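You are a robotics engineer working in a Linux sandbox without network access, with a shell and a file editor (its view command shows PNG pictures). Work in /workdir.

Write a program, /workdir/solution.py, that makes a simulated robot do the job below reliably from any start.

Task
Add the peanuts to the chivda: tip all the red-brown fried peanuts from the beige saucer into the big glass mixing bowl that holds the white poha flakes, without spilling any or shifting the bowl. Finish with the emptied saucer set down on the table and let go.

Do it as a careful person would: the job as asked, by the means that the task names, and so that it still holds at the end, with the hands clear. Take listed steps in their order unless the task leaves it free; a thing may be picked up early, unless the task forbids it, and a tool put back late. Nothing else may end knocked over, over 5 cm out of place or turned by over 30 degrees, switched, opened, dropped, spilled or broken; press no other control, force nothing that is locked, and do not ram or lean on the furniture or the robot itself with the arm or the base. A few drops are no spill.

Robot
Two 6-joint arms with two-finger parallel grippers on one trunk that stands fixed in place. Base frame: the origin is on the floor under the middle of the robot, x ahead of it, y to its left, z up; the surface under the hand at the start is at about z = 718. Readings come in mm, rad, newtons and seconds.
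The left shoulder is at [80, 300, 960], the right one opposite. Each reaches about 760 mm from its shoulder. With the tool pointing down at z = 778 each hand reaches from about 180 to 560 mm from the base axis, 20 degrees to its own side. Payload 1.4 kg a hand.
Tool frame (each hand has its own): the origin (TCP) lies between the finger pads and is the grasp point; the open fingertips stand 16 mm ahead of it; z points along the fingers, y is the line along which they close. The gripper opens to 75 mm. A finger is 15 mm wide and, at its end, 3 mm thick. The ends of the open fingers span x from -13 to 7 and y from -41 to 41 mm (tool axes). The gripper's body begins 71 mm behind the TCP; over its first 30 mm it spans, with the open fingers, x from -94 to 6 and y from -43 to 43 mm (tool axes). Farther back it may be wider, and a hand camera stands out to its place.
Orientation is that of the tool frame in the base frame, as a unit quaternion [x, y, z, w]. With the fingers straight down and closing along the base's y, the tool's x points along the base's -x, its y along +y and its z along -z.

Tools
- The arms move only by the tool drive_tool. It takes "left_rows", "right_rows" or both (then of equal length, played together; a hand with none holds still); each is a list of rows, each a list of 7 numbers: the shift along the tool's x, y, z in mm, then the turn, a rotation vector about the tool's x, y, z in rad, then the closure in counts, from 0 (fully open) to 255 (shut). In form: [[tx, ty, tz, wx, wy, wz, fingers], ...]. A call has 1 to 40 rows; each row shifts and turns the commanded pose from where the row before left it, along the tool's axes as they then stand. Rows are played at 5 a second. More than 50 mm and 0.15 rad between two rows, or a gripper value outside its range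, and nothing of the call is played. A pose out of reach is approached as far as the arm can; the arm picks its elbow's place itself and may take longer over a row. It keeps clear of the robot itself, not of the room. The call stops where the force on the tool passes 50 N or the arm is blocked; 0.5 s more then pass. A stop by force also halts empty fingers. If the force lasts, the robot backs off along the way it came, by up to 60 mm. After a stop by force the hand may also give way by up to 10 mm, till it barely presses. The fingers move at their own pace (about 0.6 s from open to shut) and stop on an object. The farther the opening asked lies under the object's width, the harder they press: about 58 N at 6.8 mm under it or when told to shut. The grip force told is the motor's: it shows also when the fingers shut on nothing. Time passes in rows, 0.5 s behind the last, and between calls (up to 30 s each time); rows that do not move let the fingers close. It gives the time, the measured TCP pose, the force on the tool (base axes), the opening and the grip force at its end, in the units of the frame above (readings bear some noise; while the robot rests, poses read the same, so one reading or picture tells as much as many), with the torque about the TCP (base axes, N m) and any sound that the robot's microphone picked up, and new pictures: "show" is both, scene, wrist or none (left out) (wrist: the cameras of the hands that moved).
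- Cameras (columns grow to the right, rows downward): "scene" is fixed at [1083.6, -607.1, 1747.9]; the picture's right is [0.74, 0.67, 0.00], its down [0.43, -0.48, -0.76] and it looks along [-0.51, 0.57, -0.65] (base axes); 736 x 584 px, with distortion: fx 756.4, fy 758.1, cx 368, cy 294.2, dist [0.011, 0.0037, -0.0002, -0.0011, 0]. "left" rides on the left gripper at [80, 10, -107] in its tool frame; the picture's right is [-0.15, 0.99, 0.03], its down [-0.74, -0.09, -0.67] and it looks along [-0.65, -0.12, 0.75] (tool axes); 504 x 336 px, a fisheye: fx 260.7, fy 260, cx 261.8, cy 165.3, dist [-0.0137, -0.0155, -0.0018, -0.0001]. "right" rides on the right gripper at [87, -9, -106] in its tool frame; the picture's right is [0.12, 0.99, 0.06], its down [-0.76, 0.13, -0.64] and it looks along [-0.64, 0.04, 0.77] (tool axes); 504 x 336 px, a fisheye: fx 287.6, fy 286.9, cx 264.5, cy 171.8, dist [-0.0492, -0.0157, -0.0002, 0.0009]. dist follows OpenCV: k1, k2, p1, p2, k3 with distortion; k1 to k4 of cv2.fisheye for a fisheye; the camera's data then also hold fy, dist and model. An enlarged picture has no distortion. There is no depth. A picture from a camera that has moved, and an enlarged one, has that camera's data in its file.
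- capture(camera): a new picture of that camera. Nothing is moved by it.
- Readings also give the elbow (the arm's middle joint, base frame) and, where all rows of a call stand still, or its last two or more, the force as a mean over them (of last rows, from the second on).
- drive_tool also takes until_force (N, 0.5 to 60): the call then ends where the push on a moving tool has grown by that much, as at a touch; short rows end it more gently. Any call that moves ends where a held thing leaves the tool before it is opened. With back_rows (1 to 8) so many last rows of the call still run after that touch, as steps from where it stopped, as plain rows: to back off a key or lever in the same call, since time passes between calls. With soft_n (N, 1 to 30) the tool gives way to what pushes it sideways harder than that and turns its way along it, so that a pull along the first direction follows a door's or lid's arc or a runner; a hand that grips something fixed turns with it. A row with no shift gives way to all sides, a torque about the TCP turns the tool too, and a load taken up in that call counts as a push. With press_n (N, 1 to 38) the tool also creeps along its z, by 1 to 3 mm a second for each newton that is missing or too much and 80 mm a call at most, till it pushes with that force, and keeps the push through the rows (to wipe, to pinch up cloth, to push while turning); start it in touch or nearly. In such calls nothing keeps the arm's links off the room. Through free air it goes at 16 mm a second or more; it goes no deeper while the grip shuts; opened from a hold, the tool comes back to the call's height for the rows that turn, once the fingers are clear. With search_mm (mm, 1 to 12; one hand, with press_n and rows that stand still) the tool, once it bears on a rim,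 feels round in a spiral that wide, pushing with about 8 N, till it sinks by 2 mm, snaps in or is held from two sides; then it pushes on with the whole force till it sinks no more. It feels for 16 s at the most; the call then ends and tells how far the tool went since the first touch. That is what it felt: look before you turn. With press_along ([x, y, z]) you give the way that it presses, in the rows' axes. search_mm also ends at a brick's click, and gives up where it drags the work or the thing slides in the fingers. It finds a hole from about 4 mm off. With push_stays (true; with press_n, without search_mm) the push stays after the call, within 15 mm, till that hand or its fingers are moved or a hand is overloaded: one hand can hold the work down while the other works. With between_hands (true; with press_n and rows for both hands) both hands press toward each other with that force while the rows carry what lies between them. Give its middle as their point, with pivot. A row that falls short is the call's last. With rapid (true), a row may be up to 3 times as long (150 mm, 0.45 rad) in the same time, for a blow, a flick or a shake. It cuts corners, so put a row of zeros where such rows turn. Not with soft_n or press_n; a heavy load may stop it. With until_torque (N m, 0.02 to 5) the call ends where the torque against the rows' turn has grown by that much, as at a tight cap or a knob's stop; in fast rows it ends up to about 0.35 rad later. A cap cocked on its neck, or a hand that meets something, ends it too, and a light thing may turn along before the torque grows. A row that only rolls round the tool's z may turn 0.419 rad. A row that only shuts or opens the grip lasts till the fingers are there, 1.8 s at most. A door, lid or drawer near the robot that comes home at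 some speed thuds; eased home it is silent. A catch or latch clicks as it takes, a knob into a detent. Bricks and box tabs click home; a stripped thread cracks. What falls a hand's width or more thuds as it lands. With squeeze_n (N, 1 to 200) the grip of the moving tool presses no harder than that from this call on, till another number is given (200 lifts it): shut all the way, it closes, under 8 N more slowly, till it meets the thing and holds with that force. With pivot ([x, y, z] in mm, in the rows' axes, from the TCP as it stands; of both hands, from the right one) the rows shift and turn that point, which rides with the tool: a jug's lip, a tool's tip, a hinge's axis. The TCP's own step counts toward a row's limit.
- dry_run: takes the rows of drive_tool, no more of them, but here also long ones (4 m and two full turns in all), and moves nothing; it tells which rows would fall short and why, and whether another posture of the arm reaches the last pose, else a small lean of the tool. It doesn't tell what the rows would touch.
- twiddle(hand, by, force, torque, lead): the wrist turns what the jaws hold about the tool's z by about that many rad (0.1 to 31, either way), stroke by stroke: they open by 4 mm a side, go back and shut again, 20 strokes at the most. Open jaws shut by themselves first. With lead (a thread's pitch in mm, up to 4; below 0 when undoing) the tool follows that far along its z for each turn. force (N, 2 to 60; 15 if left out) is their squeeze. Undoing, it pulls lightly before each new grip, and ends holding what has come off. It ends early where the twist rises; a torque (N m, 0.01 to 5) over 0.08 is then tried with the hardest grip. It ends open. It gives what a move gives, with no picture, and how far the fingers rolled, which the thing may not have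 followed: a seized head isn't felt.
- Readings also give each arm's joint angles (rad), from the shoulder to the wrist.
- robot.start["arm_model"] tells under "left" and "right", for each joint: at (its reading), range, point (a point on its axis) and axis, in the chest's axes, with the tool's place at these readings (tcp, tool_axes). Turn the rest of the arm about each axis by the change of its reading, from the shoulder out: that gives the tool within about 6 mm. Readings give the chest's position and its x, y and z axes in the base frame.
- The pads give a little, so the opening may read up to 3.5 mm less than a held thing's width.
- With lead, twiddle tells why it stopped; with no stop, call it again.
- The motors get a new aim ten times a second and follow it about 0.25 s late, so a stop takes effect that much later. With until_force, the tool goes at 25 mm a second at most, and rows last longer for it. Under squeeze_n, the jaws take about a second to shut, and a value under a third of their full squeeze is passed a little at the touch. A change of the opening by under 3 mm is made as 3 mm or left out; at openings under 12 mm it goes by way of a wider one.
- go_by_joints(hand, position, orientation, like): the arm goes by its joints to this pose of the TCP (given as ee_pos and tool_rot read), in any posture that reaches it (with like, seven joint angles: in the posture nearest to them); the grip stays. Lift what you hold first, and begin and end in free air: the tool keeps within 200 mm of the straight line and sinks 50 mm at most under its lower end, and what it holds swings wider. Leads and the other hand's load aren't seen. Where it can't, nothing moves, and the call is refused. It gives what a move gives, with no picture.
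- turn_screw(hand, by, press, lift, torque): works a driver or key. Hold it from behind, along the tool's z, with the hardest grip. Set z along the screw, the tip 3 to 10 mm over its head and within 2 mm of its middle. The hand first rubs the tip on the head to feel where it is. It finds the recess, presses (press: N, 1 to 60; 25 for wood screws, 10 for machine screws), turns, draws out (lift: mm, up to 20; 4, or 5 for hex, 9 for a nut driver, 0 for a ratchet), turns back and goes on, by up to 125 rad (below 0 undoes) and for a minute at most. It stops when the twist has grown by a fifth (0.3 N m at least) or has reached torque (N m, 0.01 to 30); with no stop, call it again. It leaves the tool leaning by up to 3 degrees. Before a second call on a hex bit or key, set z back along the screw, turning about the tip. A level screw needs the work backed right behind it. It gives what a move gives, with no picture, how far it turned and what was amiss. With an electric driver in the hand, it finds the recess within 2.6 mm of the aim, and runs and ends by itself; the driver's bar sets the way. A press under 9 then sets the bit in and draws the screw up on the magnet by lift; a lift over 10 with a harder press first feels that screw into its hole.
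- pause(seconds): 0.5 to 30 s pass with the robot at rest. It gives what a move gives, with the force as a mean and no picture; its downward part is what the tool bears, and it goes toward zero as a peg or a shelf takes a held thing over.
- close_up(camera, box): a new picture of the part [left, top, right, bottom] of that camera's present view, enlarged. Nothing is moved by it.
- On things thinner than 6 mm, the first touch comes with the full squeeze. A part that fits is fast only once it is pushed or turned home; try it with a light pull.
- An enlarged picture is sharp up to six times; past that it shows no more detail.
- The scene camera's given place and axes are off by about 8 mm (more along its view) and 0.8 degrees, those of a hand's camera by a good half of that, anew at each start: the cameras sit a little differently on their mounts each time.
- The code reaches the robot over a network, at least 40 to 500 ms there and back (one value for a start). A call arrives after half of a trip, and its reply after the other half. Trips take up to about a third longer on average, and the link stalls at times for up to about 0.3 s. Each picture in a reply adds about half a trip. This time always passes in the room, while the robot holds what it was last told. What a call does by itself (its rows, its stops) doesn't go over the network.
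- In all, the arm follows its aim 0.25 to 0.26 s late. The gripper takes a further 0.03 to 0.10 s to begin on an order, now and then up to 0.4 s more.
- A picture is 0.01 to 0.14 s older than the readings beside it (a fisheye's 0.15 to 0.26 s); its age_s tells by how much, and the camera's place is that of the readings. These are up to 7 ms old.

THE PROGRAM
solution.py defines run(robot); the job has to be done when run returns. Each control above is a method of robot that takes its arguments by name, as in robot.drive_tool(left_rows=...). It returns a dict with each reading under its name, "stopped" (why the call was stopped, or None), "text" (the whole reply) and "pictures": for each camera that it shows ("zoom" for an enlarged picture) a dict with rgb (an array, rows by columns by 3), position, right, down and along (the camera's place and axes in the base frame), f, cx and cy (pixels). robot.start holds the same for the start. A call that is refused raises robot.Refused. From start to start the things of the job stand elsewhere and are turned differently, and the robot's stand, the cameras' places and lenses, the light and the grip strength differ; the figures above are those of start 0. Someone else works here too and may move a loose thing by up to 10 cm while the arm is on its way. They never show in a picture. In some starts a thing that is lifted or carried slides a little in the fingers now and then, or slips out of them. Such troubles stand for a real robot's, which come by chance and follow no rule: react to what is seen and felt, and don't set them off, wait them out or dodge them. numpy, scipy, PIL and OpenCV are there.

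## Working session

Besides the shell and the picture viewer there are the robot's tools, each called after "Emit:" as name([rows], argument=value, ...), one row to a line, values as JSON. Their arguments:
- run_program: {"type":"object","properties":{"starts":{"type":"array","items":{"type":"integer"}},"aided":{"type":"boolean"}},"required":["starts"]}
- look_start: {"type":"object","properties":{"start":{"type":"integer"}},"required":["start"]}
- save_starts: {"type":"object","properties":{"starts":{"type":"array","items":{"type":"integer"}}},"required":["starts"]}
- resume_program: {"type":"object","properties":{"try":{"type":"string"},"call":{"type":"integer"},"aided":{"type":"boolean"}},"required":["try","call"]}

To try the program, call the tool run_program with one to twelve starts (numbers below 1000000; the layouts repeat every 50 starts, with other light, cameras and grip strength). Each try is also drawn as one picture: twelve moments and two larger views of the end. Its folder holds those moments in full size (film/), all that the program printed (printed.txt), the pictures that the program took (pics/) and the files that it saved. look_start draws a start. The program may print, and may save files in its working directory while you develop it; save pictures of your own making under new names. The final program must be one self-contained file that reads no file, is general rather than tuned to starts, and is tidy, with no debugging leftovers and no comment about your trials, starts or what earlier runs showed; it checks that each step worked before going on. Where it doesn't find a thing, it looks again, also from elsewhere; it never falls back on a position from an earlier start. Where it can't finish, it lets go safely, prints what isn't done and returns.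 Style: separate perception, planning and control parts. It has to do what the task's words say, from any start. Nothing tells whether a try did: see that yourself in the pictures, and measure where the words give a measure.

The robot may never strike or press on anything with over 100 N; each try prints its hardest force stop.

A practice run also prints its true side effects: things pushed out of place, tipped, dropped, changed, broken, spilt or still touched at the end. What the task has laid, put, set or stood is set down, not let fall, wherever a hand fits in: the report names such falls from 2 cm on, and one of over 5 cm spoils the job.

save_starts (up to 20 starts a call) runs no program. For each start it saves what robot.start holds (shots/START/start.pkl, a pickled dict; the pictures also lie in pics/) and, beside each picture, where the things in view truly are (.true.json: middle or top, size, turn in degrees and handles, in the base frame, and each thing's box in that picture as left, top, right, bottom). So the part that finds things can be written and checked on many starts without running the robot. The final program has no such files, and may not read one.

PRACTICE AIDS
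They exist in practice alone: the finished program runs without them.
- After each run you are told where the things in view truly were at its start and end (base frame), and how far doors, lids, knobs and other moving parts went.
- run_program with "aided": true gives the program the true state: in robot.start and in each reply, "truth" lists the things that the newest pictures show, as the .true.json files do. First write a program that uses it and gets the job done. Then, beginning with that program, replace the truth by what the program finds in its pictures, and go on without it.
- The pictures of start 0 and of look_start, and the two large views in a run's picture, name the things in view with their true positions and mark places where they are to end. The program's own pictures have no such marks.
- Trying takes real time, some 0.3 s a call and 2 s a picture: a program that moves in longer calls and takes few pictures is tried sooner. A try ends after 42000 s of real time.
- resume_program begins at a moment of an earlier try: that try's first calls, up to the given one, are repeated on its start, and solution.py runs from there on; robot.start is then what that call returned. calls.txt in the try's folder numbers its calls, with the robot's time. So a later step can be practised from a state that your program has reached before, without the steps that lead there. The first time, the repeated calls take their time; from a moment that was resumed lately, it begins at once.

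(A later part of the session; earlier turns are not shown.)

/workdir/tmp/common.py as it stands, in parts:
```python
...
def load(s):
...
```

```bash
cd /workdir && cat src/c_belief.py src/d_plan.py
```

```text
Shot = namedtuple("Shot", "camera view joints")


class Belief:
    """Kalman filter over both rims (x, y, z, radius) and the errors of the cameras and the arms."""

    SCENE_ERRORS = [10.0] * 3 + [0.7 * DEG] * 3
    ARM_ERRORS = {"zero": np.array([1, 1.2, 1.5, 3, 3, 3]) * DEG, "shift": [8.0, 5.0, 5.0], "tilt": [0.8 * DEG] * 2,
                  "camera": [3.5] * 3 + [0.35 * DEG] * 3, "play": np.array([0.25, 0.2, 0.25, 0.35, 0.35, 0.35]) * DEG}
    EDGE_ERROR = 3.0        # of one traced point; generous, since neighbours err alike
    GATE = 25.0

    def __init__(self, chains):
        self.chains, self.known = chains, set()
        blocks = {SAUCER: [1e3, 1e3, 3, 2.5], BOWL: [1e3, 1e3, 9, 3], "scene": self.SCENE_ERRORS}
        blocks.update({(hand, part): sigma for hand in HANDS for part, sigma in self.ARM_ERRORS.items()})
        ends = np.cumsum([len(sigma) for sigma in blocks.values()])
        self.at = {key: np.arange(end - len(sigma), end) for (key, sigma), end in zip(blocks.items(), ends)}
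        self.x, table = np.zeros(ends[-1]), np.zeros(ends[-1])
        for kind, radius in USUAL_RADIUS.items():
            self.x[self.at[kind][2:]] = USUAL_TABLE + HEIGHT[kind] * radius, radius
            table[self.at[kind][2]] = 35.0
        scale = 0.06 * self.x
        self.cov = np.diag(np.concatenate(list(blocks.values())) ** 2) + np.outer(scale, scale) + np.outer(table, table)

    def circle(self, kind, x=None):
        state = (self.x if x is None else x)[self.at[kind]]
        return Circle(state[:3], UP, state[3])

    def table(self):
        """The table's height, taken on the safe side."""
        saucer, z = self.circle(SAUCER), self.at[SAUCER][2]
        return saucer.centre[2] - HEIGHT[SAUCER] * saucer.radius + 1.5 * np.sqrt(self.cov[z, z])

    def chain(self, hand, x=None):
        """The arm as it truly stands for given joint readings."""
        zero, play, shift, tilt = ((self.x if x is None else x)[self.at[hand, part]]
                                   for part in ("zero", "play", "shift", "tilt"))
        return self.chains[hand].corrected(zero + play, shift, tilt)

    def view(self, shot, x=None):
        """A shot's view from where its camera truly is."""
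        x = self.x if x is None else x
        position, rot = shot.view.position, shot.view.rot
        if shot.camera == "scene":
            error = x[self.at["scene"]]
            return shot.view.seen_from(position + error[:3], turn(error[3:]) @ rot)
        error = x[self.at[shot.camera, "camera"]]
        read, true = self.chains[shot.camera].pose(shot.joints), self.chain(shot.camera, x).pose(shot.joints)
        return shot.view.seen_from(true[0] + true[1] @ ((position - read[0]) @ read[1] + error[:3]),
                                   true[1] @ turn(error[3:]) @ read[1].T @ rot)

    def arm_moved(self, hand, change):
        """The play in the joints is taken up anew as they turn."""
        play = self.at[hand, "play"]
        keep = np.ones(len(self.x))
        keep[play] = 0.8 * np.exp(-norm(change) / 0.5)
        self.x, self.cov = self.x * keep, self.cov * np.outer(keep, keep)
        self.cov[play, play] += (1 - keep[play] ** 2) * self.ARM_ERRORS["play"] ** 2

    def fused(self, kind, shot, sighting, drift):
        """(surprise, state, covariance) after a sighting, if the vessel may have moved by about drift."""
        place = self.at[kind][:2]
        keys = ["scene"] if shot.camera == "scene" else [(shot.camera, part) for part in self.ARM_ERRORS]
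        used = np.concatenate([self.at[key] for key in [kind] + keys])
        cov, x = self.cov.copy(), self.x.copy()
        cov[place, place] += drift ** 2
        if drift:
            x[place] = sighting.circle.centre[:2]
        weight = norm(sighting.circle.centre - shot.view.position) / self.EDGE_ERROR

        def misses(x, circle=None):
            view = self.view(shot, x)
            return rim_misses(sighting.rays @ view.rot.T, view.position, circle or self.circle(kind, x)) * weight

        own = misses(self.x, sighting.circle)
        for _ in range(4):
            error = misses(x)
            jacobian = np.zeros((len(error), len(x)))
            jacobian[:, used] = np.transpose([misses(x + step) - error for step in np.eye(len(x))[used] / 1e4]) * 1e4
            inverse = np.linalg.inv(jacobian @ cov @ jacobian.T + np.eye(len(error)))
            news = jacobian @ (x - self.x) - error
            gain = cov @ jacobian.T @ inverse
            x = self.x + gain @ news
        rest = np.eye(len(x)) - gain @ jacobian
        return news @ inverse @ news - own @ own, x, rest @ cov @ rest.T + gain @ gain.T

    def absorb(self, kind, shot, sightings):
        """Takes in the sighting that best fits the vessel, where it was or moved along the table, if any does."""
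        options = []
        for sighting in sightings:
            for drift in (0.0, 60.0) if kind in self.known else (60.0,):
                surprise, x, cov = self.fused(kind, shot, sighting, drift)
                reach = min(norm((self.circle(kind, x).centre - chain.base)[:2]) for chain in self.chains.values())
                if surprise < self.GATE and reach < 950:
                    options.append((surprise + 12 * bool(drift) - 30 * sighting.share * sighting.clarity ** 2, x, cov))
        if options:
            _, self.x, self.cov = min(options, key=lambda option: option[0])
            self.known.add(kind)
        return bool(options)

    @staticmethod
    def convincing(view, kind, sighting):
        if sighting.share < 0.3:
            return sighting.share > 0.16 and sighting.clarity > 0.85
        return sighting.clarity > 0.65 and likeness(view, kind, sighting.circle) > 0.15

    def locate(self, kind, shot):
        """Looks for a standing vessel in a shot. Tells whether it was seen."""
        view, guess = self.view(shot), self.circle(kind)
        lean = 0.015
        if shot.camera != "scene":
            wrist = self.at[shot.camera, "zero"][3:]
            lean = 0.03 + np.sqrt(self.cov[wrist, wrist].mean())
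            return self.absorb(kind, shot, search_rim(view, kind, guess, 1200, lean))
        sightings = [trace_rim(view, kind, circles_near(guess, lean), np.zeros(5), 9)]
        if sightings[0].clarity < 0.9 or sightings[0].share < 0.45:
            sightings += search_rim(view, kind, guess, 160, lean)
        return self.absorb(kind, shot, [s for s in sightings if self.convincing(view, kind, s)])


# ======================================================================================
# Planning
# ======================================================================================

WALL = 47 * DEG     # slope of the saucer's wall
BITE = 5.0          # how far past the saucer's edge the TCP goes
PAD = 6.0           # how far the middle of the pads lies beside the TCP, away from the camera
NEAR = 33.0         # how far back from the grip the fingers are lined up with the wall
EDGE = 17.0         # and how far back their tips are just past its edge
LIFT = 20.0         # how high over its place the saucer is held to be looked at
HOVER = (55.0, 35.0)                                # how far back and up from the grip the approach begins
CAMERA = np.array([83.0, 0.0, -106.0])              # about where a hand's camera sits, in the tool frame
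FREE_SIGHT = unit(np.array([-0.47, 0.0, 0.88]))     # and where it looks past the fingers

# The tipping motion: tilt of the saucer, height of its lip over the bowl's rim, how far the lip stays
# short of the bowl's middle along the pouring direction, and how much it matters that it is there.
TILTS = np.arange(0, 130, 10) * DEG
LIP_HEIGHT = np.interp(TILTS / DEG, [0, 20, 40, 60, 90, 120], [64, 42, 24, 12, 6, 12])
LIP_BACK = np.interp(TILTS / DEG, [0, 20, 40, 60, 120], [-30, -10, 10, 16, 5])
LIP_WEIGHT = np.interp(TILTS / DEG, [0, 20, 50], [0.02, 0.1, 1.0])

Hold = namedtuple("Hold", "side centre rot")           # the saucer's pose in the tool frame
Pour = namedtuple("Pour", "cost directions shorts lips")
Grip = namedtuple("Grip", "cost heading")


def usual_hold(side, radius):
    """The saucer pinched by its wall, with the camera to the left (side 1) or right (side -1).

    The saucer's frame lies in the middle of its rim, with x away from the fingers and z up.
    """
    z = np.array([np.cos(WALL), 0, -np.sin(WALL)])
    x = np.array([0.0, side, 0])
    rot = np.array([x, np.cross(z, x), z])
    return Hold(side, rot @ [radius, 0, 0] - [PAD, 0, BITE], rot)


def tool_pose(hold, centre, rot):
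    """The tool pose that puts a held saucer at this centre and rotation."""
    tool = rot @ hold.rot.T
    return centre - tool @ hold.centre, tool


def backed_off(pose, back, rise=0.0):
    return pose[0] - back * pose[1][..., 2] + rise * UP, pose[1]


def bowl_gap(points, bowl):
    """Distance of points from the bowl's wall and from the board under it."""
    flat = np.stack([norm((points - bowl.centre)[..., :2]) - bowl.radius, points[..., 2] - bowl.centre[2]], -1)
    wall = segment_gap(flat, np.zeros(2), np.array([-0.2, -0.8]) * bowl.radius)
    return np.minimum(wall - BEAD * bowl.radius, flat[..., 1] + bowl.radius)


def shortfall(value, wanted, scale):
    return (np.maximum(wanted - value, 0) / scale) ** 2


def strain(chain, q):
    """Cost of postures near the joints' limits or near a stretched elbow."""
    return shortfall(chain.margin(q), 0.18, 0.04) + shortfall(q[..., 2] - chain.KINK, 0.5, 0.25)


def fit_joints(chain, poses, point=np.zeros(3)):
    """Joints for tool poses. Where the wrist cannot turn so far, a point of the tool frame keeps its place."""
    goal, rot = poses[0] + poses[1] @ point, poses[1]
    for _ in range(6):
        q = np.clip(chain.solve((goal - rot @ point, rot)), chain.low + 0.03, chain.high - 0.03)
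        rot = chain.pose(q)[1]
    return q


def pour_poses(side, radius, bowl, stage, direction, short, lip):
    """Saucer poses (centre, rotation) at stages of the tipping, which may lie between those of TILTS.

    It pours along direction, displaced by short, over the point of its rim that is lip away from the fingers.
    """
    tilt, height, back = (np.interp(stage, np.arange(len(TILTS)), table) for table in (TILTS, LIP_HEIGHT, LIP_BACK))
    tipped = about(2, direction) @ about(1, tilt)
    aim = bowl.centre + short + height[..., None] * UP - back[..., None] * heading(direction)
    return aim - radius * tipped[..., 0], tipped @ about(2, side * (lip - np.pi))


def cheapest_path(costs, axes):
    """Cheapest run through a grid of costs for each stage, where a step costs its squared length on the axes."""
    totals = [costs[0]]
    for cost in costs[1:]:
        total = totals[-1]
        for i, axis in enumerate(axes):
            total = np.moveaxis((np.moveaxis(total, i, -1)[..., None, :] + (axis[:, None] - axis) ** 2).min(-1), -1, i)
        totals.append(total + cost)
    path, steps = [], 0
    for total in totals[::-1]:
        path.insert(0, np.unravel_index(np.argmin(total + steps), total.shape))
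        steps = sum((grid - grid[path[0]]) ** 2 for grid in np.meshgrid(*axes, indexing="ij"))
    return totals[-1].min(), np.array(path)


def plan_pour(chain, hold, radius, bowl):
    """The best way to tip the saucer sideways over the bowl, with the hand clear of it and on its near side."""
    outward = bearing(bowl.centre - chain.base)
    directions = outward + hold.side * np.arange(48, 160, 8) * DEG
    shorts = np.array([0.0, 8, 16, 24, 33, 44, 56, 70, 90])
    lips = np.arange(76, 150, 8) * DEG
    stage, direction, short, lip = np.ix_(np.arange(len(TILTS)), directions, shorts, lips)
    centre, rot = pour_poses(hold.side, radius, bowl, stage, direction, -short[..., None] * heading(outward), lip)
    tool = tool_pose(hold, centre, rot)
    balls = placed(tool, HAND_BALLS[:, :3])
    hand_gap = (bowl_gap(balls, bowl) - HAND_BALLS[:, 3]).min(-1)
    saucer_gap = bowl_gap(placed((centre, rot[..., :1, :, :]), saucer_shell(radius)), bowl).min(-1)
    sideways = abs((balls - bowl.centre) @ heading(outward + np.pi / 2)).max(-1)
    costs = (strain(chain, chain.solve(tool)) + shortfall(hand_gap, 30, 6) + shortfall(saucer_gap, 18, 4)
             + LIP_WEIGHT[stage] * (short / 14) ** 2 + shortfall(-sideways, -110, 35)
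             + shortfall(lip, 100 * DEG, 40 * DEG))
    cost, path = cheapest_path(costs, [directions / (22 * DEG), shorts / 28, lips / (22 * DEG)])
    return Pour(cost, directions[path[:, 0]], -shorts[path[:, 1], None] * heading(outward), lips[path[:, 2]])


def pour_path(pour, hold, radius, bowl, stages):
    """Tool poses at the given stages of a planned pour."""
    def at(values):
        return np.interp(stages, np.arange(len(TILTS)), gaussian_filter1d(values, 0.6, mode="nearest"))

    short = np.stack([at(column) for column in pour.shorts.T], -1)
    return tool_pose(hold, *pour_poses(hold.side, radius, bowl, stages, at(pour.directions), short, at(pour.lips)))


def trunk_gap(chain, q):
    """Distance of the hand from its own upper arm and from the beam that carries the arms."""
    balls = placed(chain.pose(q), HAND_BALLS[:, :3])
    beam = norm(np.maximum(abs(balls - [30, 0, chain.base[2] - 110]) - [100, abs(chain.base[1]) + 100, 45], 0))
    links = chain.links(q)
    own = segment_gap(balls, links[..., :1, :] - 40 * UP, links[..., 1:2, :]) - 45
    return (np.minimum(beam, own) - HAND_BALLS[:, 3]).min(-1)


def headroom(chain, q, table, bowl):
    """How far the hand is above the low things on the table, the bowl and the tall things behind that."""
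    balls = placed(chain.pose(q), HAND_BALLS[:, :3])
    offset = balls - bowl.centre
    tops = table + 40 + ramp(norm(offset[..., :2]), bowl.radius + 110, bowl.radius + 50) * (bowl.centre[2] - table - 30)
    tops = np.maximum(tops, table + 230 * ramp(offset @ heading(bearing(bowl.centre - chain.base)), -110, -30))
    return (balls[..., 2] - HAND_BALLS[:, 3] - tops).min(-1)


def plan_grip(chain, hold, saucer):
    """The best heading from which to pinch the saucer's wall."""
    swing = np.arange(-40, 135, 5) * DEG
    headings = bearing(saucer.centre - chain.base) + hold.side * swing
    grip = tool_pose(hold, saucer.centre, about(2, headings))
    cost = ((swing - 15 * DEG) / (40 * DEG)) ** 2
    for back, rise in ((0, 0), (NEAR, 0), HOVER, (0, 80)):
        q = chain.solve(backed_off(grip, back, rise))
        cost = cost + strain(chain, q) + shortfall(trunk_gap(chain, q), 50, 10)
    return Grip(cost.min(), headings[cost.argmin()])


def plan_look(chain, target, table, bowl, roll=0.0):
    """Joints at which the hand's camera looks down at a point, past the fingers."""
    lean, distance = (a.ravel() for a in np.meshgrid(np.arange(110, 215, 5) * DEG, np.arange(230, 500, 20)))
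    rot = about(2, bearing(target - chain.base)) @ about(1, lean) @ about(2, roll)
    sight = rot @ FREE_SIGHT
    q = chain.solve((target - rot @ CAMERA - distance[:, None] * sight, rot))
    cost = (strain(chain, q) + shortfall(trunk_gap(chain, q), 70, 10) + shortfall(headroom(chain, q, table, bowl), 65, 8)
            + ((distance - 250) / 100) ** 2 + shortfall(-sight[:, 2], 0.9, 0.15))
    return q[cost.argmin()]


def plan_travel(chain, start, end, table, bowl):
    """A joint path for the empty hand, arched as far as needed to clear what stands on the table."""
    t = np.linspace(0, 1, 30)[:, None]
    position, rot = chain.pose(start + t * (end - start))
    arches = np.array([0.0, 25, 50, 80, 120])
    paths = chain.solve((position + arches[:, None, None] * np.sin(np.pi * t) * UP, rot))
    paths = np.clip(paths, chain.low, chain.high)
    costs = shortfall(headroom(chain, paths, table, bowl), 45, 15) + shortfall(trunk_gap(chain, paths), 50, 10)
    return paths[np.argmin(costs.sum(1) + arches / 10)]


def rest_posture(yaw):
    """Folded up, with the hand high and pointing down."""
    return np.array([yaw, -0.1, 1.45, 1.3, 0.0, 0.0])


def plan_parking(chain, targets, other_base, camera):
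    """A rest posture that leaves the other arm its way to the targets and the fixed camera its view."""
    yaws = np.arange(-20, 85, 10) * DEG
    q = np.array([rest_posture(chain.outward * yaw) for yaw in yaws])
    points = np.concatenate([chain.links(q)[:, 1:], placed(chain.pose(q), HAND_BALLS[[0, -1], :3])], 1)
    cost = (yaws / (60 * DEG)) ** 2
    for target in targets:
        cost += shortfall(segment_gap(points[..., :2], other_base[:2], target[:2]).min(1), 300, 25)
        cost += shortfall(segment_gap(points, camera, target).min(1), 170, 60)
    return q[cost.argmin()]


def plan_carry(chain, hold, start, end):
    """Tool poses that take the level saucer between two poses, moving sideways only at the greater height."""
    t = np.linspace(0, 1, 40)
    first, last = start[0] - chain.base, end[0] - chain.base
    rising = last[2] > first[2]
    upward = np.sin(np.pi / 2 * ramp(t, 0, 0.5)) if rising else 1 - np.sin(np.pi / 2 * ramp(t, 1, 0.5))
    onward = (1 - np.cos(np.pi * (ramp(t, 0.1, 1) if rising else ramp(t, 0, 0.9)))) / 2
    reach = norm(first[:2]) + onward * (norm(last[:2]) - norm(first[:2]))
    centre = reach[:, None] * heading(bearing(first) + onward * wrap(bearing(last) - bearing(first)))
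    centre[:, 2] = first[2] + upward * (last[2] - first[2])
    return tool_pose(hold, chain.base + centre, turn(onward[:, None] * rotvec_of(end[1] @ start[1].T)) @ start[1])


def choose_hand(chains, saucer, bowl):
    """(cost, hand, side) of the best way to do the job with any of these arms."""
    options = []
    for hand, chain in chains.items():
        for side in (1, -1):
            hold = usual_hold(side, saucer.radius)
            cost = plan_grip(chain, hold, saucer).cost + plan_pour(chain, hold, saucer.radius, bowl).cost
            options.append((cost, hand, side))
    return min(options)
```

```bash
cd /workdir && cat src/e_control.py src/f_job.py
```

```text
# ======================================================================================
# Control
# ======================================================================================

FULL_OPENING = 75.0
ROWS_A_SECOND, ROWS_A_CALL, ROW_SHIFT, ROW_TURN = 5, 40, 48.0, 0.145

Pace = namedtuple("Pace", "speed spin")     # mm/s and rad/s at the most
BRISK, STEADY, SLOW = Pace(180.0, 0.6), Pace(110.0, 0.4), Pace(35.0, 0.2)


class Setback(Exception):
    """A step did not work; the message says what was seen or felt."""


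class Arm:
    """Plays joint paths on one arm. It aims ahead by the lag that friction and a load cause, and learns that lag."""

    FRICTION = np.array([0.18, 0.48, 0.33, 0.4, 0.35, 0.25]) * DEG
    STIFFNESS = np.array([80.0, 80, 80, 14, 14, 14])     # N m/rad

    def __init__(self, robot, hand):
        self.robot, self.hand, self.chain = robot, hand, Chain(hand, robot.start)
        self.joints, self.opening = self.state(robot.start)
        self.aim, self.sense, self.asked_opening = self.joints, np.zeros(6), FULL_OPENING
        self.load, self.load_point = 0.0, np.zeros(3)
        # What is learnt: each joint's lag beyond the usual friction, and the weight (N) of a full load.
        self.model = np.r_[np.zeros(6), 2.4]
        self.cov = np.diag(np.r_[[0.3 * DEG] * 6, 0.6] ** 2)

    def state(self, reply):
        return self.chain.joints(reply[self.hand + "_joint angles"]), reply[self.hand + "_opening"]

    def lag_terms(self, q):
        sag = self.load * self.chain.levers(q, self.load_point) / self.STIFFNESS
        return np.column_stack([np.eye(6), -sag])

    def lag(self, q):
        return self.sense * self.FRICTION + self.lag_terms(q) @ self.model

    def learn(self):
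        terms = self.lag_terms(self.joints)
        self.cov += np.diag(np.r_[[0.1 * DEG] * 6, 0.12 * self.load] ** 2)
        gain = self.cov @ terms.T @ np.linalg.inv(terms @ self.cov @ terms.T + np.eye(6) * (0.2 * DEG) ** 2)
        self.model += gain @ (self.aim - self.joints - self.lag(self.joints))
        self.cov -= gain @ terms @ self.cov

    def rows_to(self, aim, opening):
        """Rows that take the commanded pose on to these joints."""
        start, end = self.chain.pose(self.aim), self.chain.pose(aim)
        shift, twist = (end[0] - start[0]) @ start[1], rotvec_of(start[1].T @ end[1])
        count = int(max(norm(shift) / ROW_SHIFT, norm(twist) / ROW_TURN)) + 1
        self.aim, self.asked_opening = aim, opening
        closure = 255 * (1 - opening / FULL_OPENING)
        return [np.r_[shift @ turn(i * twist / count) / count, twist / count, closure].tolist() for i in range(count)]

    def play(self, rows, **options):
        for first in range(0, len(rows), ROWS_A_CALL):
            reply = self.robot.drive_tool(**{self.hand + "_rows": rows[first:first + ROWS_A_CALL]}, **options)
            self.joints, self.opening = self.state(reply)
            if reply["stopped"]:
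                self.aim, self.sense = self.joints, np.zeros(6)
                self.model[6:12] = 0
                self.cov[6:12, 6:12] += np.eye(6) * DEG ** 2
                raise Setback(f"the {self.hand} arm was stopped: {reply['stopped']}")

    def follow(self, path, pace, load=None, free=True):
        """Eases along a joint path from where the arm is, while its share of the load changes to the given one."""
        path = path + np.linspace(1, 0, len(path))[:, None] * (self.joints - path[0])
        position, rot = self.chain.pose(path)
        turns = np.maximum(norm(rotvec_of(rot[1:] @ np.swapaxes(rot[:-1], 1, 2))), abs(np.diff(path, axis=0)).max(1) / 1.5)
        times = np.r_[0, np.cumsum(np.maximum(norm(np.diff(position, axis=0)) / pace.speed, turns / pace.spin) + 1e-6)]
        load_from, load_to = self.load, self.load if load is None else load
        count = 3 + int(ROWS_A_SECOND * np.pi / 2 * max(times[-1], abs(load_to - load_from)))
        rows, last = [], self.joints
        for share in (1 - np.cos(np.pi * np.arange(1, count + 1) / count)) / 2:
            q = np.array([np.interp(share * times[-1], times, column) for column in path.T])
            self.sense = np.clip(self.sense + (q - last) / (0.06 * DEG), -1, 1)
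            self.load, last = load_from + share * (load_to - load_from), q
            rows += self.rows_to(np.clip(q + self.lag(q), self.chain.low, self.chain.high), self.asked_opening)
        self.play(rows + self.rows_to(self.aim, self.asked_opening))
        if free:
            self.learn()

    def grip(self, opening, **options):
        self.play(2 * self.rows_to(self.aim, opening), **options)

    def wait(self, seconds):
        self.joints, self.opening = self.state(self.robot.pause(seconds=seconds))


# ======================================================================================
# The job
# ======================================================================================

ATTEMPTS = 2
AJAR, NARROW = 22.0, 9.0        # openings for going over the saucer's edge and down along its wall
WALL_OPENING = (1.5, 8.0)       # what the opening reads with that wall, and nothing else, between the pads
SQUEEZE = 20.0
GRIP_DOUBT = np.array([3, 2.5, 5, 2.5 * DEG, 4 * DEG, 5 * DEG])
SLIDE_DOUBT = np.array([2, 0.7, 4, 2 * DEG, 8 * DEG, 3 * DEG])


class Job:
    def __init__(self, robot):
        self.robot = robot
        self.arms = {hand: Arm(robot, hand) for hand in HANDS}
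        self.belief = self.blank_belief()
        self.arm, self.side = self.arms[HANDS[0]], 1
        self.hold = None        # the saucer's pose in the fingers, while it is held
        self.home = None        # its pose where it stood on the table
        self.tipping = None     # (plan, bowl, stage), while it is tipped
        self.emptied = False

    def blank_belief(self):
        return Belief({hand: arm.chain for hand, arm in self.arms.items()})

    @property
    def chain(self):
        return self.belief.chain(self.arm.hand)

    @property
    def tool(self):
        return self.chain.pose(self.arm.joints)

    @property
    def saucer(self):
        return self.belief.circle(SAUCER)

    @property
    def bowl(self):
        return self.belief.circle(BOWL)

    @property
    def held(self):
        """The pose of the saucer in the hand, in the base frame."""
        position, rot = self.tool
        return position + rot @ self.hold.centre, rot @ self.hold.rot

    # ---- Looking ----

    def shoot(self, camera):
        """A new shot, in which what the robot and its load hide is masked."""
        raw = View(self.robot.capture(camera=camera)["pictures"][camera])
        shot = Shot(camera, raw, self.arm.joints)
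        view = without_fingers(self.belief.view(shot), self.tool, self.arm.opening)
        if camera == "scene":
            for hand, arm in self.arms.items():
                view = without_arm(view, self.belief.chain(hand), arm.joints)
        return shot._replace(view=view.seen_from(raw.position, raw.rot))

    def sees(self, kind, shot):
        if self.hold:
            view = self.belief.view(shot).without(placed(self.held, saucer_shell(1.04 * self.saucer.radius)))
            shot = shot._replace(view=view.seen_from(shot.view.position, shot.view.rot))
        return self.belief.locate(kind, shot)

    def finds_both(self, camera):
        shot = self.shoot(camera)
        for kind in (BOWL, SAUCER):
            self.sees(kind, shot)
        return self.belief.known == {BOWL, SAUCER}

    def check_hold(self, doubt=SLIDE_DOUBT):
        """Makes sure that the saucer is still in the fingers, and measures how it lies there."""
        if self.arm.opening < WALL_OPENING[0]:
            raise Setback("the saucer has left the fingers")
        shot = self.shoot(self.arm.hand)
        self.hold = trace_held(self.belief.view(shot), self.tool, self.hold, self.saucer.radius, doubt)
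        self.arm.load_point = self.hold.centre - 0.22 * self.saucer.radius * self.hold.rot[:, 2]
        return shot

    # ---- Moving ----

    def move(self, path, pace, **how):
        before = self.arm.joints
        self.arm.follow(path, pace, **how)
        self.belief.arm_moved(self.arm.hand, self.arm.joints - before)

    def move_straight(self, pose, pace, **how):
        self.move(fit_joints(self.chain, straight(self.tool, pose)), pace, **how)

    def travel(self, joints):
        """Takes the empty hand up from the table and on to a posture."""
        table, bowl = self.belief.table(), self.bowl
        rise = min(70 - headroom(self.chain, self.arm.joints, table, bowl), 120)
        if rise > 30:
            self.move_straight(backed_off(self.tool, 0, rise), STEADY)
        if abs(joints - self.arm.joints).max() > 2 * DEG:
            self.move(plan_travel(self.chain, self.arm.joints, joints, table, bowl), BRISK)

    def look_at(self, target, roll=0.0):
        self.travel(plan_look(self.chain, target, self.belief.table(), self.bowl, roll))

    def park(self):
        other = next(arm for arm in self.arms.values() if arm is not self.arm)
        camera = np.array(self.robot.start["pictures"]["scene"]["position"], float)
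        self.travel(plan_parking(self.chain, [self.saucer.centre, self.bowl.centre], other.chain.base, camera))

    def carry(self, pose):
        self.move(fit_joints(self.chain, plan_carry(self.chain, self.hold, self.held, pose), self.hold.centre), STEADY)

    def tip_to(self, goal, pace):
        plan, bowl, stage = self.tipping
        poses = pour_path(plan, self.hold, self.saucer.radius, bowl, np.linspace(stage, goal, 25))
        lip = self.hold.centre + self.hold.rot @ heading(self.side * (np.pi - plan.lips[int(goal)])) * self.saucer.radius
        self.move(fit_joints(self.chain, poses, lip), pace)
        self.tipping = plan, bowl, goal

    # ---- Steps ----

    def survey(self):
        """Finds both vessels: with the fixed camera, then with the arms out of its way, then with the hands' cameras."""
        if self.finds_both("scene"):
            return
        for yaw in (10 * DEG, 70 * DEG):
            for self.arm in self.arms.values():
                self.travel(rest_posture(self.arm.chain.outward * yaw))
            if self.finds_both("scene"):
                return
        for self.arm in self.arms.values():
            chain = self.arm.chain
            for yaw, distance in ((70, 400), (35, 400), (0, 550), (-25, 550), (-45, 400)):
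                spot = chain.base + distance * heading(chain.outward * yaw * DEG)
                self.look_at(np.r_[spot[:2], self.belief.table() + 100])
                if self.finds_both(self.arm.hand):
                    return
            self.travel(rest_posture(chain.outward * 70 * DEG))
        missing = " and the ".join(sorted({BOWL, SAUCER} - self.belief.known))
        self.belief = self.blank_belief()
        raise Setback(f"the {missing} could not be found")

    def inspect(self, kind):
        """Measures a vessel from close by."""
        for roll in (0.0, 50 * DEG, -50 * DEG):
            self.look_at(self.belief.circle(kind).centre, roll)
            if self.sees(kind, self.shoot(self.arm.hand)):
                return
            self.sees(kind, self.shoot("scene"))
        self.park()
        self.belief = self.blank_belief()
        raise Setback(f"the hand's camera does not show the {kind} where it was seen")

    def prepare(self):
        """Picks the hand for the job, parks the other, and measures the vessels."""
        self.survey()
        _, hand, _ = choose_hand({hand: self.belief.chain(hand) for hand in HANDS}, self.saucer, self.bowl)
        self.arm = self.arms[HANDS[1 - HANDS.index(hand)]]
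        self.park()
        self.arm = self.arms[hand]
        self.finds_both("scene")
        for kind in (BOWL, SAUCER):
            self.inspect(kind)
        _, _, self.side = choose_hand({hand: self.chain}, self.saucer, self.bowl)

    def approach(self):
        """Brings the fingers over the saucer's edge, by sight. Gives the heading of the grip."""
        planned = self.saucer
        direction = plan_grip(self.chain, usual_hold(self.side, planned.radius), planned).heading
        self.arm.grip(AJAR)
        self.travel(fit_joints(self.chain, backed_off(self.grip_pose(direction), HOVER[0], HOVER[1] + 40)))
        for back, rise, tolerance in ((*HOVER, 8.0), (NEAR, 0, 2.0), (EDGE, 0, 3.0)):
            for _ in range(3):
                self.move_straight(backed_off(self.grip_pose(direction), back, rise), STEADY if rise else SLOW)
                if not self.sees(SAUCER, self.shoot(self.arm.hand)):
                    raise Setback("the saucer was lost from sight on the way to it")
                miss = norm(backed_off(self.grip_pose(direction), back, rise)[0] - self.tool[0])
                if miss > 5 * tolerance:
                    raise Setback("the saucer is no longer where it was")
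                if miss < tolerance:
                    break
        return direction

    def grip_pose(self, direction):
        return tool_pose(usual_hold(self.side, self.saucer.radius), self.saucer.centre, about(2, direction))

    def pick_up(self):
        direction = self.approach()
        self.arm.grip(NARROW, squeeze_n=6)
        self.move_straight(self.grip_pose(direction), SLOW, free=False)
        self.arm.grip(0.0)
        self.arm.grip(0.0, squeeze_n=SQUEEZE)
        if not WALL_OPENING[0] < self.arm.opening < WALL_OPENING[1]:
            raise Setback(f"the fingers closed to {self.arm.opening:.1f} mm, which is not the saucer's wall")
        self.hold, self.home = usual_hold(self.side, self.saucer.radius), (self.saucer.centre, about(2, direction))
        self.check_hold(GRIP_DOUBT)
        self.move_straight(backed_off(self.tool, 0, 4), SLOW, load=1.0, free=False)
        self.move_straight(tool_pose(self.hold, self.home[0] + LIFT * UP, self.home[1]), SLOW)
        self.check_hold()

    def line_up(self):
        """Holds the saucer over the bowl, tipped so far that nothing slides yet. Tells whether the bowl is still there."""
        bowl, radius = self.bowl, self.saucer.radius
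        plan = plan_pour(self.chain, self.hold, radius, bowl)
        position, rot = pour_path(plan, self.hold, radius, bowl, np.zeros(()))
        self.carry((position + rot @ self.hold.centre, rot @ self.hold.rot))
        stage, seen = 0, False
        for goal in (2, 4, 4):
            self.tipping = plan, bowl, stage
            seen |= self.sees(BOWL, self.check_hold()) or self.sees(BOWL, self.shoot("scene"))
            if norm(self.bowl.centre - bowl.centre) > 15:
                return False
            bowl = self.bowl
            self.tipping = plan, bowl, stage
            self.tip_to(goal, STEADY)
            stage = goal
        return seen

    def level(self):
        if self.tipping:
            self.tip_to(0, STEADY)
            self.tipping = None

    def pour(self):
        if not self.line_up():
            raise Setback("the bowl is not seen under the saucer")
        for goal in (6, 7.5, 9, 10.5, 12):
            self.check_hold()
            self.tip_to(goal, SLOW)
        self.arm.wait(1.5)
        self.check_hold()
        self.level()
        view = self.belief.view(self.check_hold())
        left = peanut_area(view, Circle(self.held[0], self.held[1][:, 2], self.saucer.radius))
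        if left and left > 40000:
            raise Setback("peanuts are left in the saucer")
        self.emptied = True

    def put_back(self):
        self.level()
        centre, rot = self.home
        self.carry((centre + LIFT * UP, rot))
        self.check_hold()
        self.move_straight(tool_pose(self.hold, centre, rot), SLOW, free=False)
        self.move_straight(tool_pose(self.hold, centre - 1.5 * UP, rot), SLOW, load=0.0, free=False)
        self.let_go()

    def let_go(self):
        """Opens the fingers a little and draws them back along themselves."""
        self.hold = self.tipping = None
        self.arm.grip(NARROW + 4)
        self.move_straight(backed_off(self.tool, HOVER[0]), SLOW, load=0.0)
        self.move_straight(backed_off(self.tool, 0, 50), STEADY)
        self.arm.grip(FULL_OPENING)

    def finish(self):
        """Checks that the saucer stands on the table, and takes the hand away."""
        self.inspect(SAUCER)
        self.park()

    def attempt(self):
        """Does what is left of the job."""
        if self.hold and self.arm.opening > WALL_OPENING[0]:
            self.level()
        elif self.arm.asked_opening < FULL_OPENING:
            self.let_go()
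        if not self.emptied:
            if not self.hold:
                self.prepare()
                self.pick_up()
            self.pour()
        if self.hold:
            self.put_back()
        self.finish()


def run(robot):
    job = Job(robot)
    for _ in range(ATTEMPTS):
        try:
            job.attempt()
            print("Done: the peanuts are in the bowl and the empty saucer stands on the table.")
            return
        except (Setback, robot.Refused) as trouble:
            print("Setback:", trouble)
```

```bash
cd /workdir && cat dev/wrap.py && ls runs/019_start23 && cat runs/019_start23/calls.txt | tail -12 && tail -30 runs/019_start23/printed.txt && python3 -c "
import pickle
L=pickle.load(open('runs/019_start23/log.pkl','rb'))
print(type(L),len(L))
e=L[-1]
print(type(e))
for x in (e if isinstance(e,(list,tuple)) else [e]):
    if isinstance(x,dict):
        print({k:(v if k not in('pictures','truth') and not k.endswith('rows') else '...') for k,v in x.items()})
    else: print(x)
"
```

```text
# ---------------- development wrapper ----------------
import pickle, traceback, time as _time
np.set_printoptions(suppress=True, precision=1, linewidth=220)
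_SA, _BO = 'saucer of fried peanuts', 'glass mixing bowl'
_S = dict(truth={}, t=0, n=0)
class _Rec:
    def __init__(s, robot):
        s._r, s.start, s.Refused, s.log = robot, robot.start, robot.Refused, []
        s._note('start', {}, robot.start)
    def _note(s, name, kw, r):
        d = dict(r)
        d['pictures'] = {c: {k: v for k, v in p.items() if k != 'rgb'} for c, p in (r.get('pictures') or {}).items()}
        s.log.append((name, kw, d)); _S['n'] = len(s.log) - 1
        for t in r.get('truth') or []: _S['truth'][t['name']] = t
        if 't' in r: _S['t'] = r['t']; _S['last'] = d
    def __getattr__(s, name):
        def call(**kw):
            r = getattr(s._r, name)(**kw); s._note(name, kw, r); return r
        return call
def _p(*a): print(f"[{_S['n']:3d} {_S['t']:5.1f}]", *a)
def _tr(name):
    t = _S['truth'].get(name)
    return None if t is None else (np.array([*t['centre'][:2], t['foot_top_z'][1]], float), t.get('tilt', 0), np.array(t['centre'], float))
def _patch():
    o_move, o_sees, o_hold, o_grip, o_abs, o_th, o_pa = Job.move, Job.sees, Job.check_hold, Arm.grip, Belief.fused, trace_rim, peanut_area
    def move(s, path, pace, **how):
        o_move(s, path, pace, **how); a = s.arm
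        _p('move', a.hand[0], 'err', a.chain.pose(a.joints)[0] - a.chain.pose(path[-1])[0], 'dq', (a.joints - path[-1]) / DEG, 'q', (a.joints / DEG).round(), 'W %.2f' % a.model[-1], 'f', _S['last'][a.hand + '_contact_force'], 'op', a.opening)
    F = []
    def fused(s, kind, shot, g, drift):
        r = o_abs(s, kind, shot, g, drift); F.append('(%.2f %.2f d%d s%.1f)' % (g.share, g.clarity, drift, r[0])); return r
    def sees(s, kind, shot):
        F.clear(); T.clear(); ok = o_sees(s, kind, shot); t = _tr(_SA if kind == SAUCER else _BO); c = s.belief.circle(kind)
        _p('sees', kind, shot.camera, ok, c.centre, 'r %.1f' % c.radius, '' if t is None else c.centre - t[0], ' '.join(F[:4]) or T[:1]); return ok
    T = []
    def trace(*a):
        g = o_th(*a); T.append('%.2f/%.2f' % (g.share, g.clarity)); return g
    def check_hold(s, *a):
        r = o_hold(s, *a); u = usual_hold(s.side, s.saucer.radius); t = _tr(_SA); c, R = s.held
        tcp = ([-PAD, 0, 0] - s.hold.centre) @ s.hold.rot; tcp[0] = -norm(tcp[:2])
        _p('hold', 'bite', np.array([(tcp[0] + s.saucer.radius) * .68 - tcp[2] * .73, (tcp[0] + s.saucer.radius) * .73 + tcp[2] * .68]), 'cx %.1f' % s.hold.centre[0], 'rot', rotvec_of(s.hold.rot @ u.rot.T) / DEG, '%.2f/%.2f' % getattr(trace_held, 'info', (0, 0)), 'op', s.arm.opening, 'tilt %.1f' % (np.arccos(R[2, 2]) / DEG),
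           '' if t is None else f'true {t[1]} err {c - .19 * s.saucer.radius * R[:, 2] - t[2]}', lipinfo(s, t, R)); return r
    def lipinfo(s, t, R):
        b = _tr(_BO)
        if t is None or b is None or not s.tipping: return ''
        r = s.saucer.radius; n = R[:, 2]; c = t[2] + .19 * r * n; d = unit(n * [1, 1, 0]); down = unit(-UP + n * n[2])
        bowl = Circle(b[0] - 3 * UP, UP, s.bowl.radius); lip = c + r * down - bowl.centre
        balls = placed(s.tool, HAND_BALLS[:, :3]) + c - s.held[0]
        return 'lip %s gap %.0f hand %.0f' % (np.array([lip @ d, lip @ np.cross(UP, d), lip[2]]).round(), bowl_gap(placed((c, R), saucer_shell(r, 48)), bowl).min(), (bowl_gap(balls, bowl) - HAND_BALLS[:, 3]).min())
    def grip(s, o, **k):
        o_grip(s, o, **k); _p('grip', o, s.opening, _S['last'][s.hand + '_gripper_force'])
    def pa(*a):
        r = o_pa(*a); _p('peanut area', r); return r
    Job.move, Job.sees, Job.check_hold, Arm.grip, Belief.fused = move, sees, check_hold, grip, fused
    globals()['trace_rim'] = trace; globals()['peanut_area'] = pa
    for name in ('survey', 'prepare', 'approach', 'line_up', 'level', 'put_back', 'let_go', 'finish'):
        def mk(o, name):
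            def f(s, *a):
                _p('==', name, s.arm.hand, s.side, 'zero', s.belief.x[s.belief.at[s.arm.hand, 'zero']] / DEG, 'cam', s.belief.x[s.belief.at[s.arm.hand, 'camera']][:3], 'F', s.arm.model[:6] / DEG * 10); return o(s, *a)
            return f
        if hasattr(Job, name): setattr(Job, name, mk(getattr(Job, name), name))
_patch()
_run = run
def run(robot):
    _S.update(truth={}, t=0, n=0)
    rec = _Rec(robot)
    try: _run(rec)
    except Exception: print(traceback.format_exc())
    if not (type(robot).__name__ == 'Replay'): pickle.dump(rec.log, open('log.pkl', 'wb'))
    print(' ' * 3000 * (not (type(robot).__name__ == 'Replay')) + 'end', _S['t'])
calls.txt
film
film.png
log.pkl
pics
printed.txt
solution.py
15 30.7 s capture
16 33.0 s drive_tool
17 33.1 s capture
18 34.7 s drive_tool
19 36.8 s drive_tool
20 38.5 s drive_tool
21 39.6 s drive_tool
22 39.7 s capture
23 42.8 s drive_tool
24 44.9 s drive_tool
25 45.0 s capture
26 48.8 s drive_tool
    ~~~~~~~~~~~^^
  File "solution.py", line 1175, in attempt
    self.pour()
    ~~~~~~~~~^^
  File "solution.py", line 1129, in pour
    if not self.line_up():
           ~~~~~~~~~~~~^^
  File "solution.py", line 1250, in f
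    _p('==', name, s.arm.hand, s.side, 'zero', s.belief.x[s.belief.at[s.arm.hand, 'zero']] / DEG, 'cam', s.belief.x[s.belief.at[s.arm.hand, 'camera']][:3], 'F', s.arm.model[:6] / DEG * 10); return o(s, *a)
                                                                                                                                                                                                     ~^^^^^^^
  File "solution.py", line 1110, in line_up
    self.carry((position + rot @ self.hold.centre, rot @ self.hold.rot))
    ~~~~~~~~~~^^^^^^^^^^^^^^^^^^^^^^^^^^^^^^^^^^^^^^^^^^^^^^^^^^^^^^^^^^
  File "solution.py", line 1015, in carry
    self.move(fit_joints(self.chain, plan_carry(self.chain, self.hold, self.held, pose), self.hold.centre), STEADY)
    ~~~~~~~~~^^^^^^^^^^^^^^^^^^^^^^^^^^^^^^^^^^^^^^^^^^^^^^^^^^^^^^^^^^^^^^^^^^^^^^^^^^^^^^^^^^^^^^^^^^^^^^^^^^^^^^
  File "solution.py", line 1218, in move
    o_move(s, path, pace, **how); a = s.arm
    ~~~~~~^^^^^^^^^^^^^^^^^^^^^^
  File "solution.py", line 991, in move
    self.arm.follow(path, pace, **how)
    ~~~~~~~~~~~~~~~^^^^^^^^^^^^^^^^^^^
  File "solution.py", line 895, in follow
    self.play(rows + self.rows_to(self.aim, self.asked_opening))
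    ~~~~~~~~~^^^^^^^^^^^^^^^^^^^^^^^^^^^^^^^^^^^^^^^^^^^^^^^^^^^
  File "solution.py", line 878, in play
    self.cov[6:12, 6:12] += np.eye(6) * DEG ** 2
ValueError: non-broadcastable output operand with shape (1,1) doesn't match the broadcast shape (6,6)

                                                                                                                                                                                                                                                                                                                                                                                                                                                                                                                                                                                                                                                                                                                                                                                                                                                                                                                                                                                                                                                                                                                                                                                                                                                                                                                                                                                                                                                                                                                                                                                                                                                                                                                                                                                                                                                                                                                                                                                                                                                                                                                                                                                                                               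                                                                                                                                                                                                                                                                                                                                                                                                                                                                                                                                                                                                                                                                                                                                                                                                                                                                                         end 48.8
<class 'list'> 27
<class 'tuple'>
drive_tool
{'left_rows': '...'}
{'stopped': 'stopped in row 13 (left hand): the held thing left the tool; the commanded pose is now the measured one', 'text': "t: 48.8\nleft_ee_pos: [356.0, 12.5, 999.3]\nleft_tool_rot: [-0.199, 0.891, -0.393, 0.109]\nleft_contact_force: [-0.2, 0.2, 0.1]\nleft_ft_torque: [-0.02, 0.03, -0.01]\nleft_opening: 0.0\nleft_gripper_force: 43.8\nleft_joint angles: [0.52, 0.012, 0.0, 2.033, 0.34, 1.164, 1.124]\nleft_elbow: [80.1, 289.0, 1224.1]\nright_ee_pos: [348.9, -350.3, 1103.7]\nright_tool_rot: [0.085, 0.965, -0.021, 0.245]\nright_contact_force: [0.3, -0.5, -0.4]\nright_ft_torque: [-0.01, -0.01, 0.0]\nright_opening: 74.9\nright_gripper_force: 0.1\nright_joint angles: [-0.175, -0.106, 0.0, 1.452, 1.299, 1.569, 0.002]\nright_elbow: [51.9, -298.8, 1222.8]\nleft joints allow a turn about the tool's z of: [3.316, -0.873]\nchest position: [0.0, 0.1, 959.8]\nchest axes: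 [[1.0, 0.0, 0.0], [0.0, 1.0, 0.0], [0.0, 0.0, 1.0]]\nstopped in row 13 (left hand): the held thing left the tool; the commanded pose is now the measured one", 't': 48.8, 'left_ee_pos': [356.0, 12.5, 999.3], 'left_tool_rot': [-0.199, 0.891, -0.393, 0.109], 'left_contact_force': [-0.2, 0.2, 0.1], 'left_ft_torque': [-0.02, 0.03, -0.01], 'left_opening': 0.0, 'left_gripper_force': 43.8, 'left_joint angles': [0.52, 0.012, 0.0, 2.033, 0.34, 1.164, 1.124], 'left_elbow': [80.1, 289.0, 1224.1], 'right_ee_pos': [348.9, -350.3, 1103.7], 'right_tool_rot': [0.085, 0.965, -0.021, 0.245], 'right_contact_force': [0.3, -0.5, -0.4], 'right_ft_torque': [-0.01, -0.01, 0.0], 'right_opening': 74.9, 'right_gripper_force': 0.1, 'right_joint angles': [-0.175, -0.106, 0.0, 1.452, 1.299, 1.569, 0.002], 'right_elbow': [51.9, -298.8, 1222.8], "left joints allow a turn about the tool's z of": [3.316, -0.873], 'chest position': [0.0, 0.1, 959.8], 'chest axes': [[1.0, 0.0, 0.0], [0.0, 1.0, 0.0], [0.0, 0.0, 1.0]], 'stopped in row 13 (left hand)': 'the held thing left the tool; the commanded pose is now the measured one', 'truth': '...', 'pictures': '...'}
```

```bash
cd /workdir && grep -v '^ ' runs/019_start23/printed.txt | cut -c1-260 | tail -28
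```

```text
[  4   7.0] sees bowl scene True [695.   64.4 948.4] r 90.2 [ 7.  -3.6  6.4] (1.00 1.00 d0 s0.3) (1.00 1.00 d60 s0.3)
[  4   7.0] sees saucer scene True [338.3 -50.9 862.5] r 74.7 [ 6.3 -4.9  7.5] (1.00 1.00 d0 s0.6) (1.00 1.00 d60 s0.6)
[  5  10.2] move l err [ 0.8  0.3 -1.8] dq [ 0.   0.5 -0.2  0.1 -0.1 -0.1] q [-0. 23. 73. 82. -0.  0.] W 2.40 f [4.9, 0.2, 2.0] op 74.9
[  6  13.7] move l err [ 2.1 -0.8 -0.9] dq [ 0.2  0.2 -0.1 -0.5  0.5 -0.1] q [-20.  39.  39.  67.   1.  -0.] W 2.40 f [6.4, -2.3, 4.4] op 74.9
[  7  13.7] sees bowl left True [691.9  68.1 940.6] r 90.4 [ 3.9  0.1 -1.4] (0.97 0.97 d0 s1.3) (0.97 0.97 d60 s0.8)
[  8  18.1] move l err [-2.5  3.5  2.2] dq [ 0.  -0.5  0.1  0.8 -0.  -0. ] q [-52.  23.  76.  71.   2.  -2.] W 2.40 f [3.7, -3.3, 2.1] op 74.9
[  9  18.1] sees saucer left True [334.9 -47.9 852.6] r 75.1 [ 2.9 -1.9 -2.4] (1.00 1.00 d0 s0.8) (1.00 1.00 d60 s0.7)
[  9  18.1] == approach left -1 zero [-0.2  0.  -0.2  0.9 -1.8  1.1] cam [-0.4 -0.1 -0.5] F [-0.9 -2.7  1.3 -1.9 -1.5  1.1]
[ 10  19.7] grip 22.0 21.8 0.0
[ 11  24.6] move l err [-0.3  0.4  1.2] dq [-0.  -0.4  0.   0.  -0.1  0.6] q [-27.  -7. 128.  24.  31. -55.] W 2.40 f [2.4, -1.6, 0.9] op 21.8
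[ 12  26.4] move l err [-0.7  1.2  0.4] dq [ 0.1 -0.4  0.4 -0.1 -0.  -0. ] q [-27.  -4. 135.  14.  31. -56.] W 2.40 f [-0.3, 0.0, 1.3] op 21.8
[ 13  26.4] sees saucer left True [335.9 -46.8 848.5] r 75.1 [ 3.9 -0.8 -6.5] (0.90 1.00 d0 s1.4) (0.90 1.00 d60 s0.2)
[ 14  30.6] move l err [-0.5 -0.  -0.9] dq [-0.1  0.1  0.   0.  -0.  -0. ] q [-29.   7. 139.  -1.  29. -57.] W 2.40 f [0.2, 0.4, 2.5] op 21.8
[ 15  30.6] sees saucer left True [335.8 -47.1 849. ] r 75.1 [ 3.8 -1.1 -6. ] (0.87 1.00 d0 s0.4) (0.87 1.00 d60 s0.1)
[ 16  33.0] move l err [-1.5  1.  -0.5] dq [ 0.  -0.2  0.3  0.2 -0.   0. ] q [-30.  11. 138.  -5.  29. -59.] W 2.40 f [-2.5, 2.6, 0.8] op 21.8
[ 17  33.0] sees saucer left True [335.8 -47.2 848.8] r 75.1 [ 3.8 -1.2 -6.2] (0.82 0.97 d0 s0.2) (0.82 0.97 d60 s0.2)
[ 18  34.7] grip 9.0 9.6 0.0
[ 19  36.8] move l err [ 4.6 -2.7  5.2] dq [ 0.1 -0.3 -0.3 -1.   0.2 -0.2] q [-32.  14. 137. -10.  28. -60.] W 2.40 f [-1.9, 3.3, 3.7] op 9.6
[ 20  38.5] grip 0.0 5.3 7.4
[ 21  39.6] grip 0.0 5.0 21.8
[ 22  39.6] hold bite [1.6 2.1] cx -1.2 rot [-0.4  1.8 -1.7] 0.66/0.26 op 5.0 tilt 1.8 true 2 err [ 2.3  0.2 -4. ] 
[ 23  42.8] move l err [-0.  -0.6 -1.4] dq [-0.2  0.2 -0.1 -0.  -0.5 -0.2] q [-32.  14. 136.  -9.  27. -60.] W 2.40 f [1.6, 0.6, -4.1] op 5.0
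[ 24  44.9] move l err [ 2.1  0.3 -0.6] dq [ 0.2  0.2  0.  -0.5 -0.2 -0.2] q [-32.  10. 136.  -5.  26. -59.] W 2.18 f [-0.6, -0.6, -4.1] op 5.0
[ 25  44.9] hold bite [1.6 2.1] cx -1.2 rot [-0.4  1.8 -1.7] 0.66/0.64 op 5.0 tilt 0.2 true 0 err [ 5.4  1.2 -0.9] 
[ 25  44.9] == line_up left -1 zero [-0.1  0.2  0.3  0.3 -1.6  1.1] cam [ 0.5  1.1 -0.5] F [-1.7 -0.4 -1.6 -1.3  0.3 -0.6]
Traceback (most recent call last):
ValueError: non-broadcastable output operand with shape (1,1) doesn't match the broadcast shape (6,6)
```

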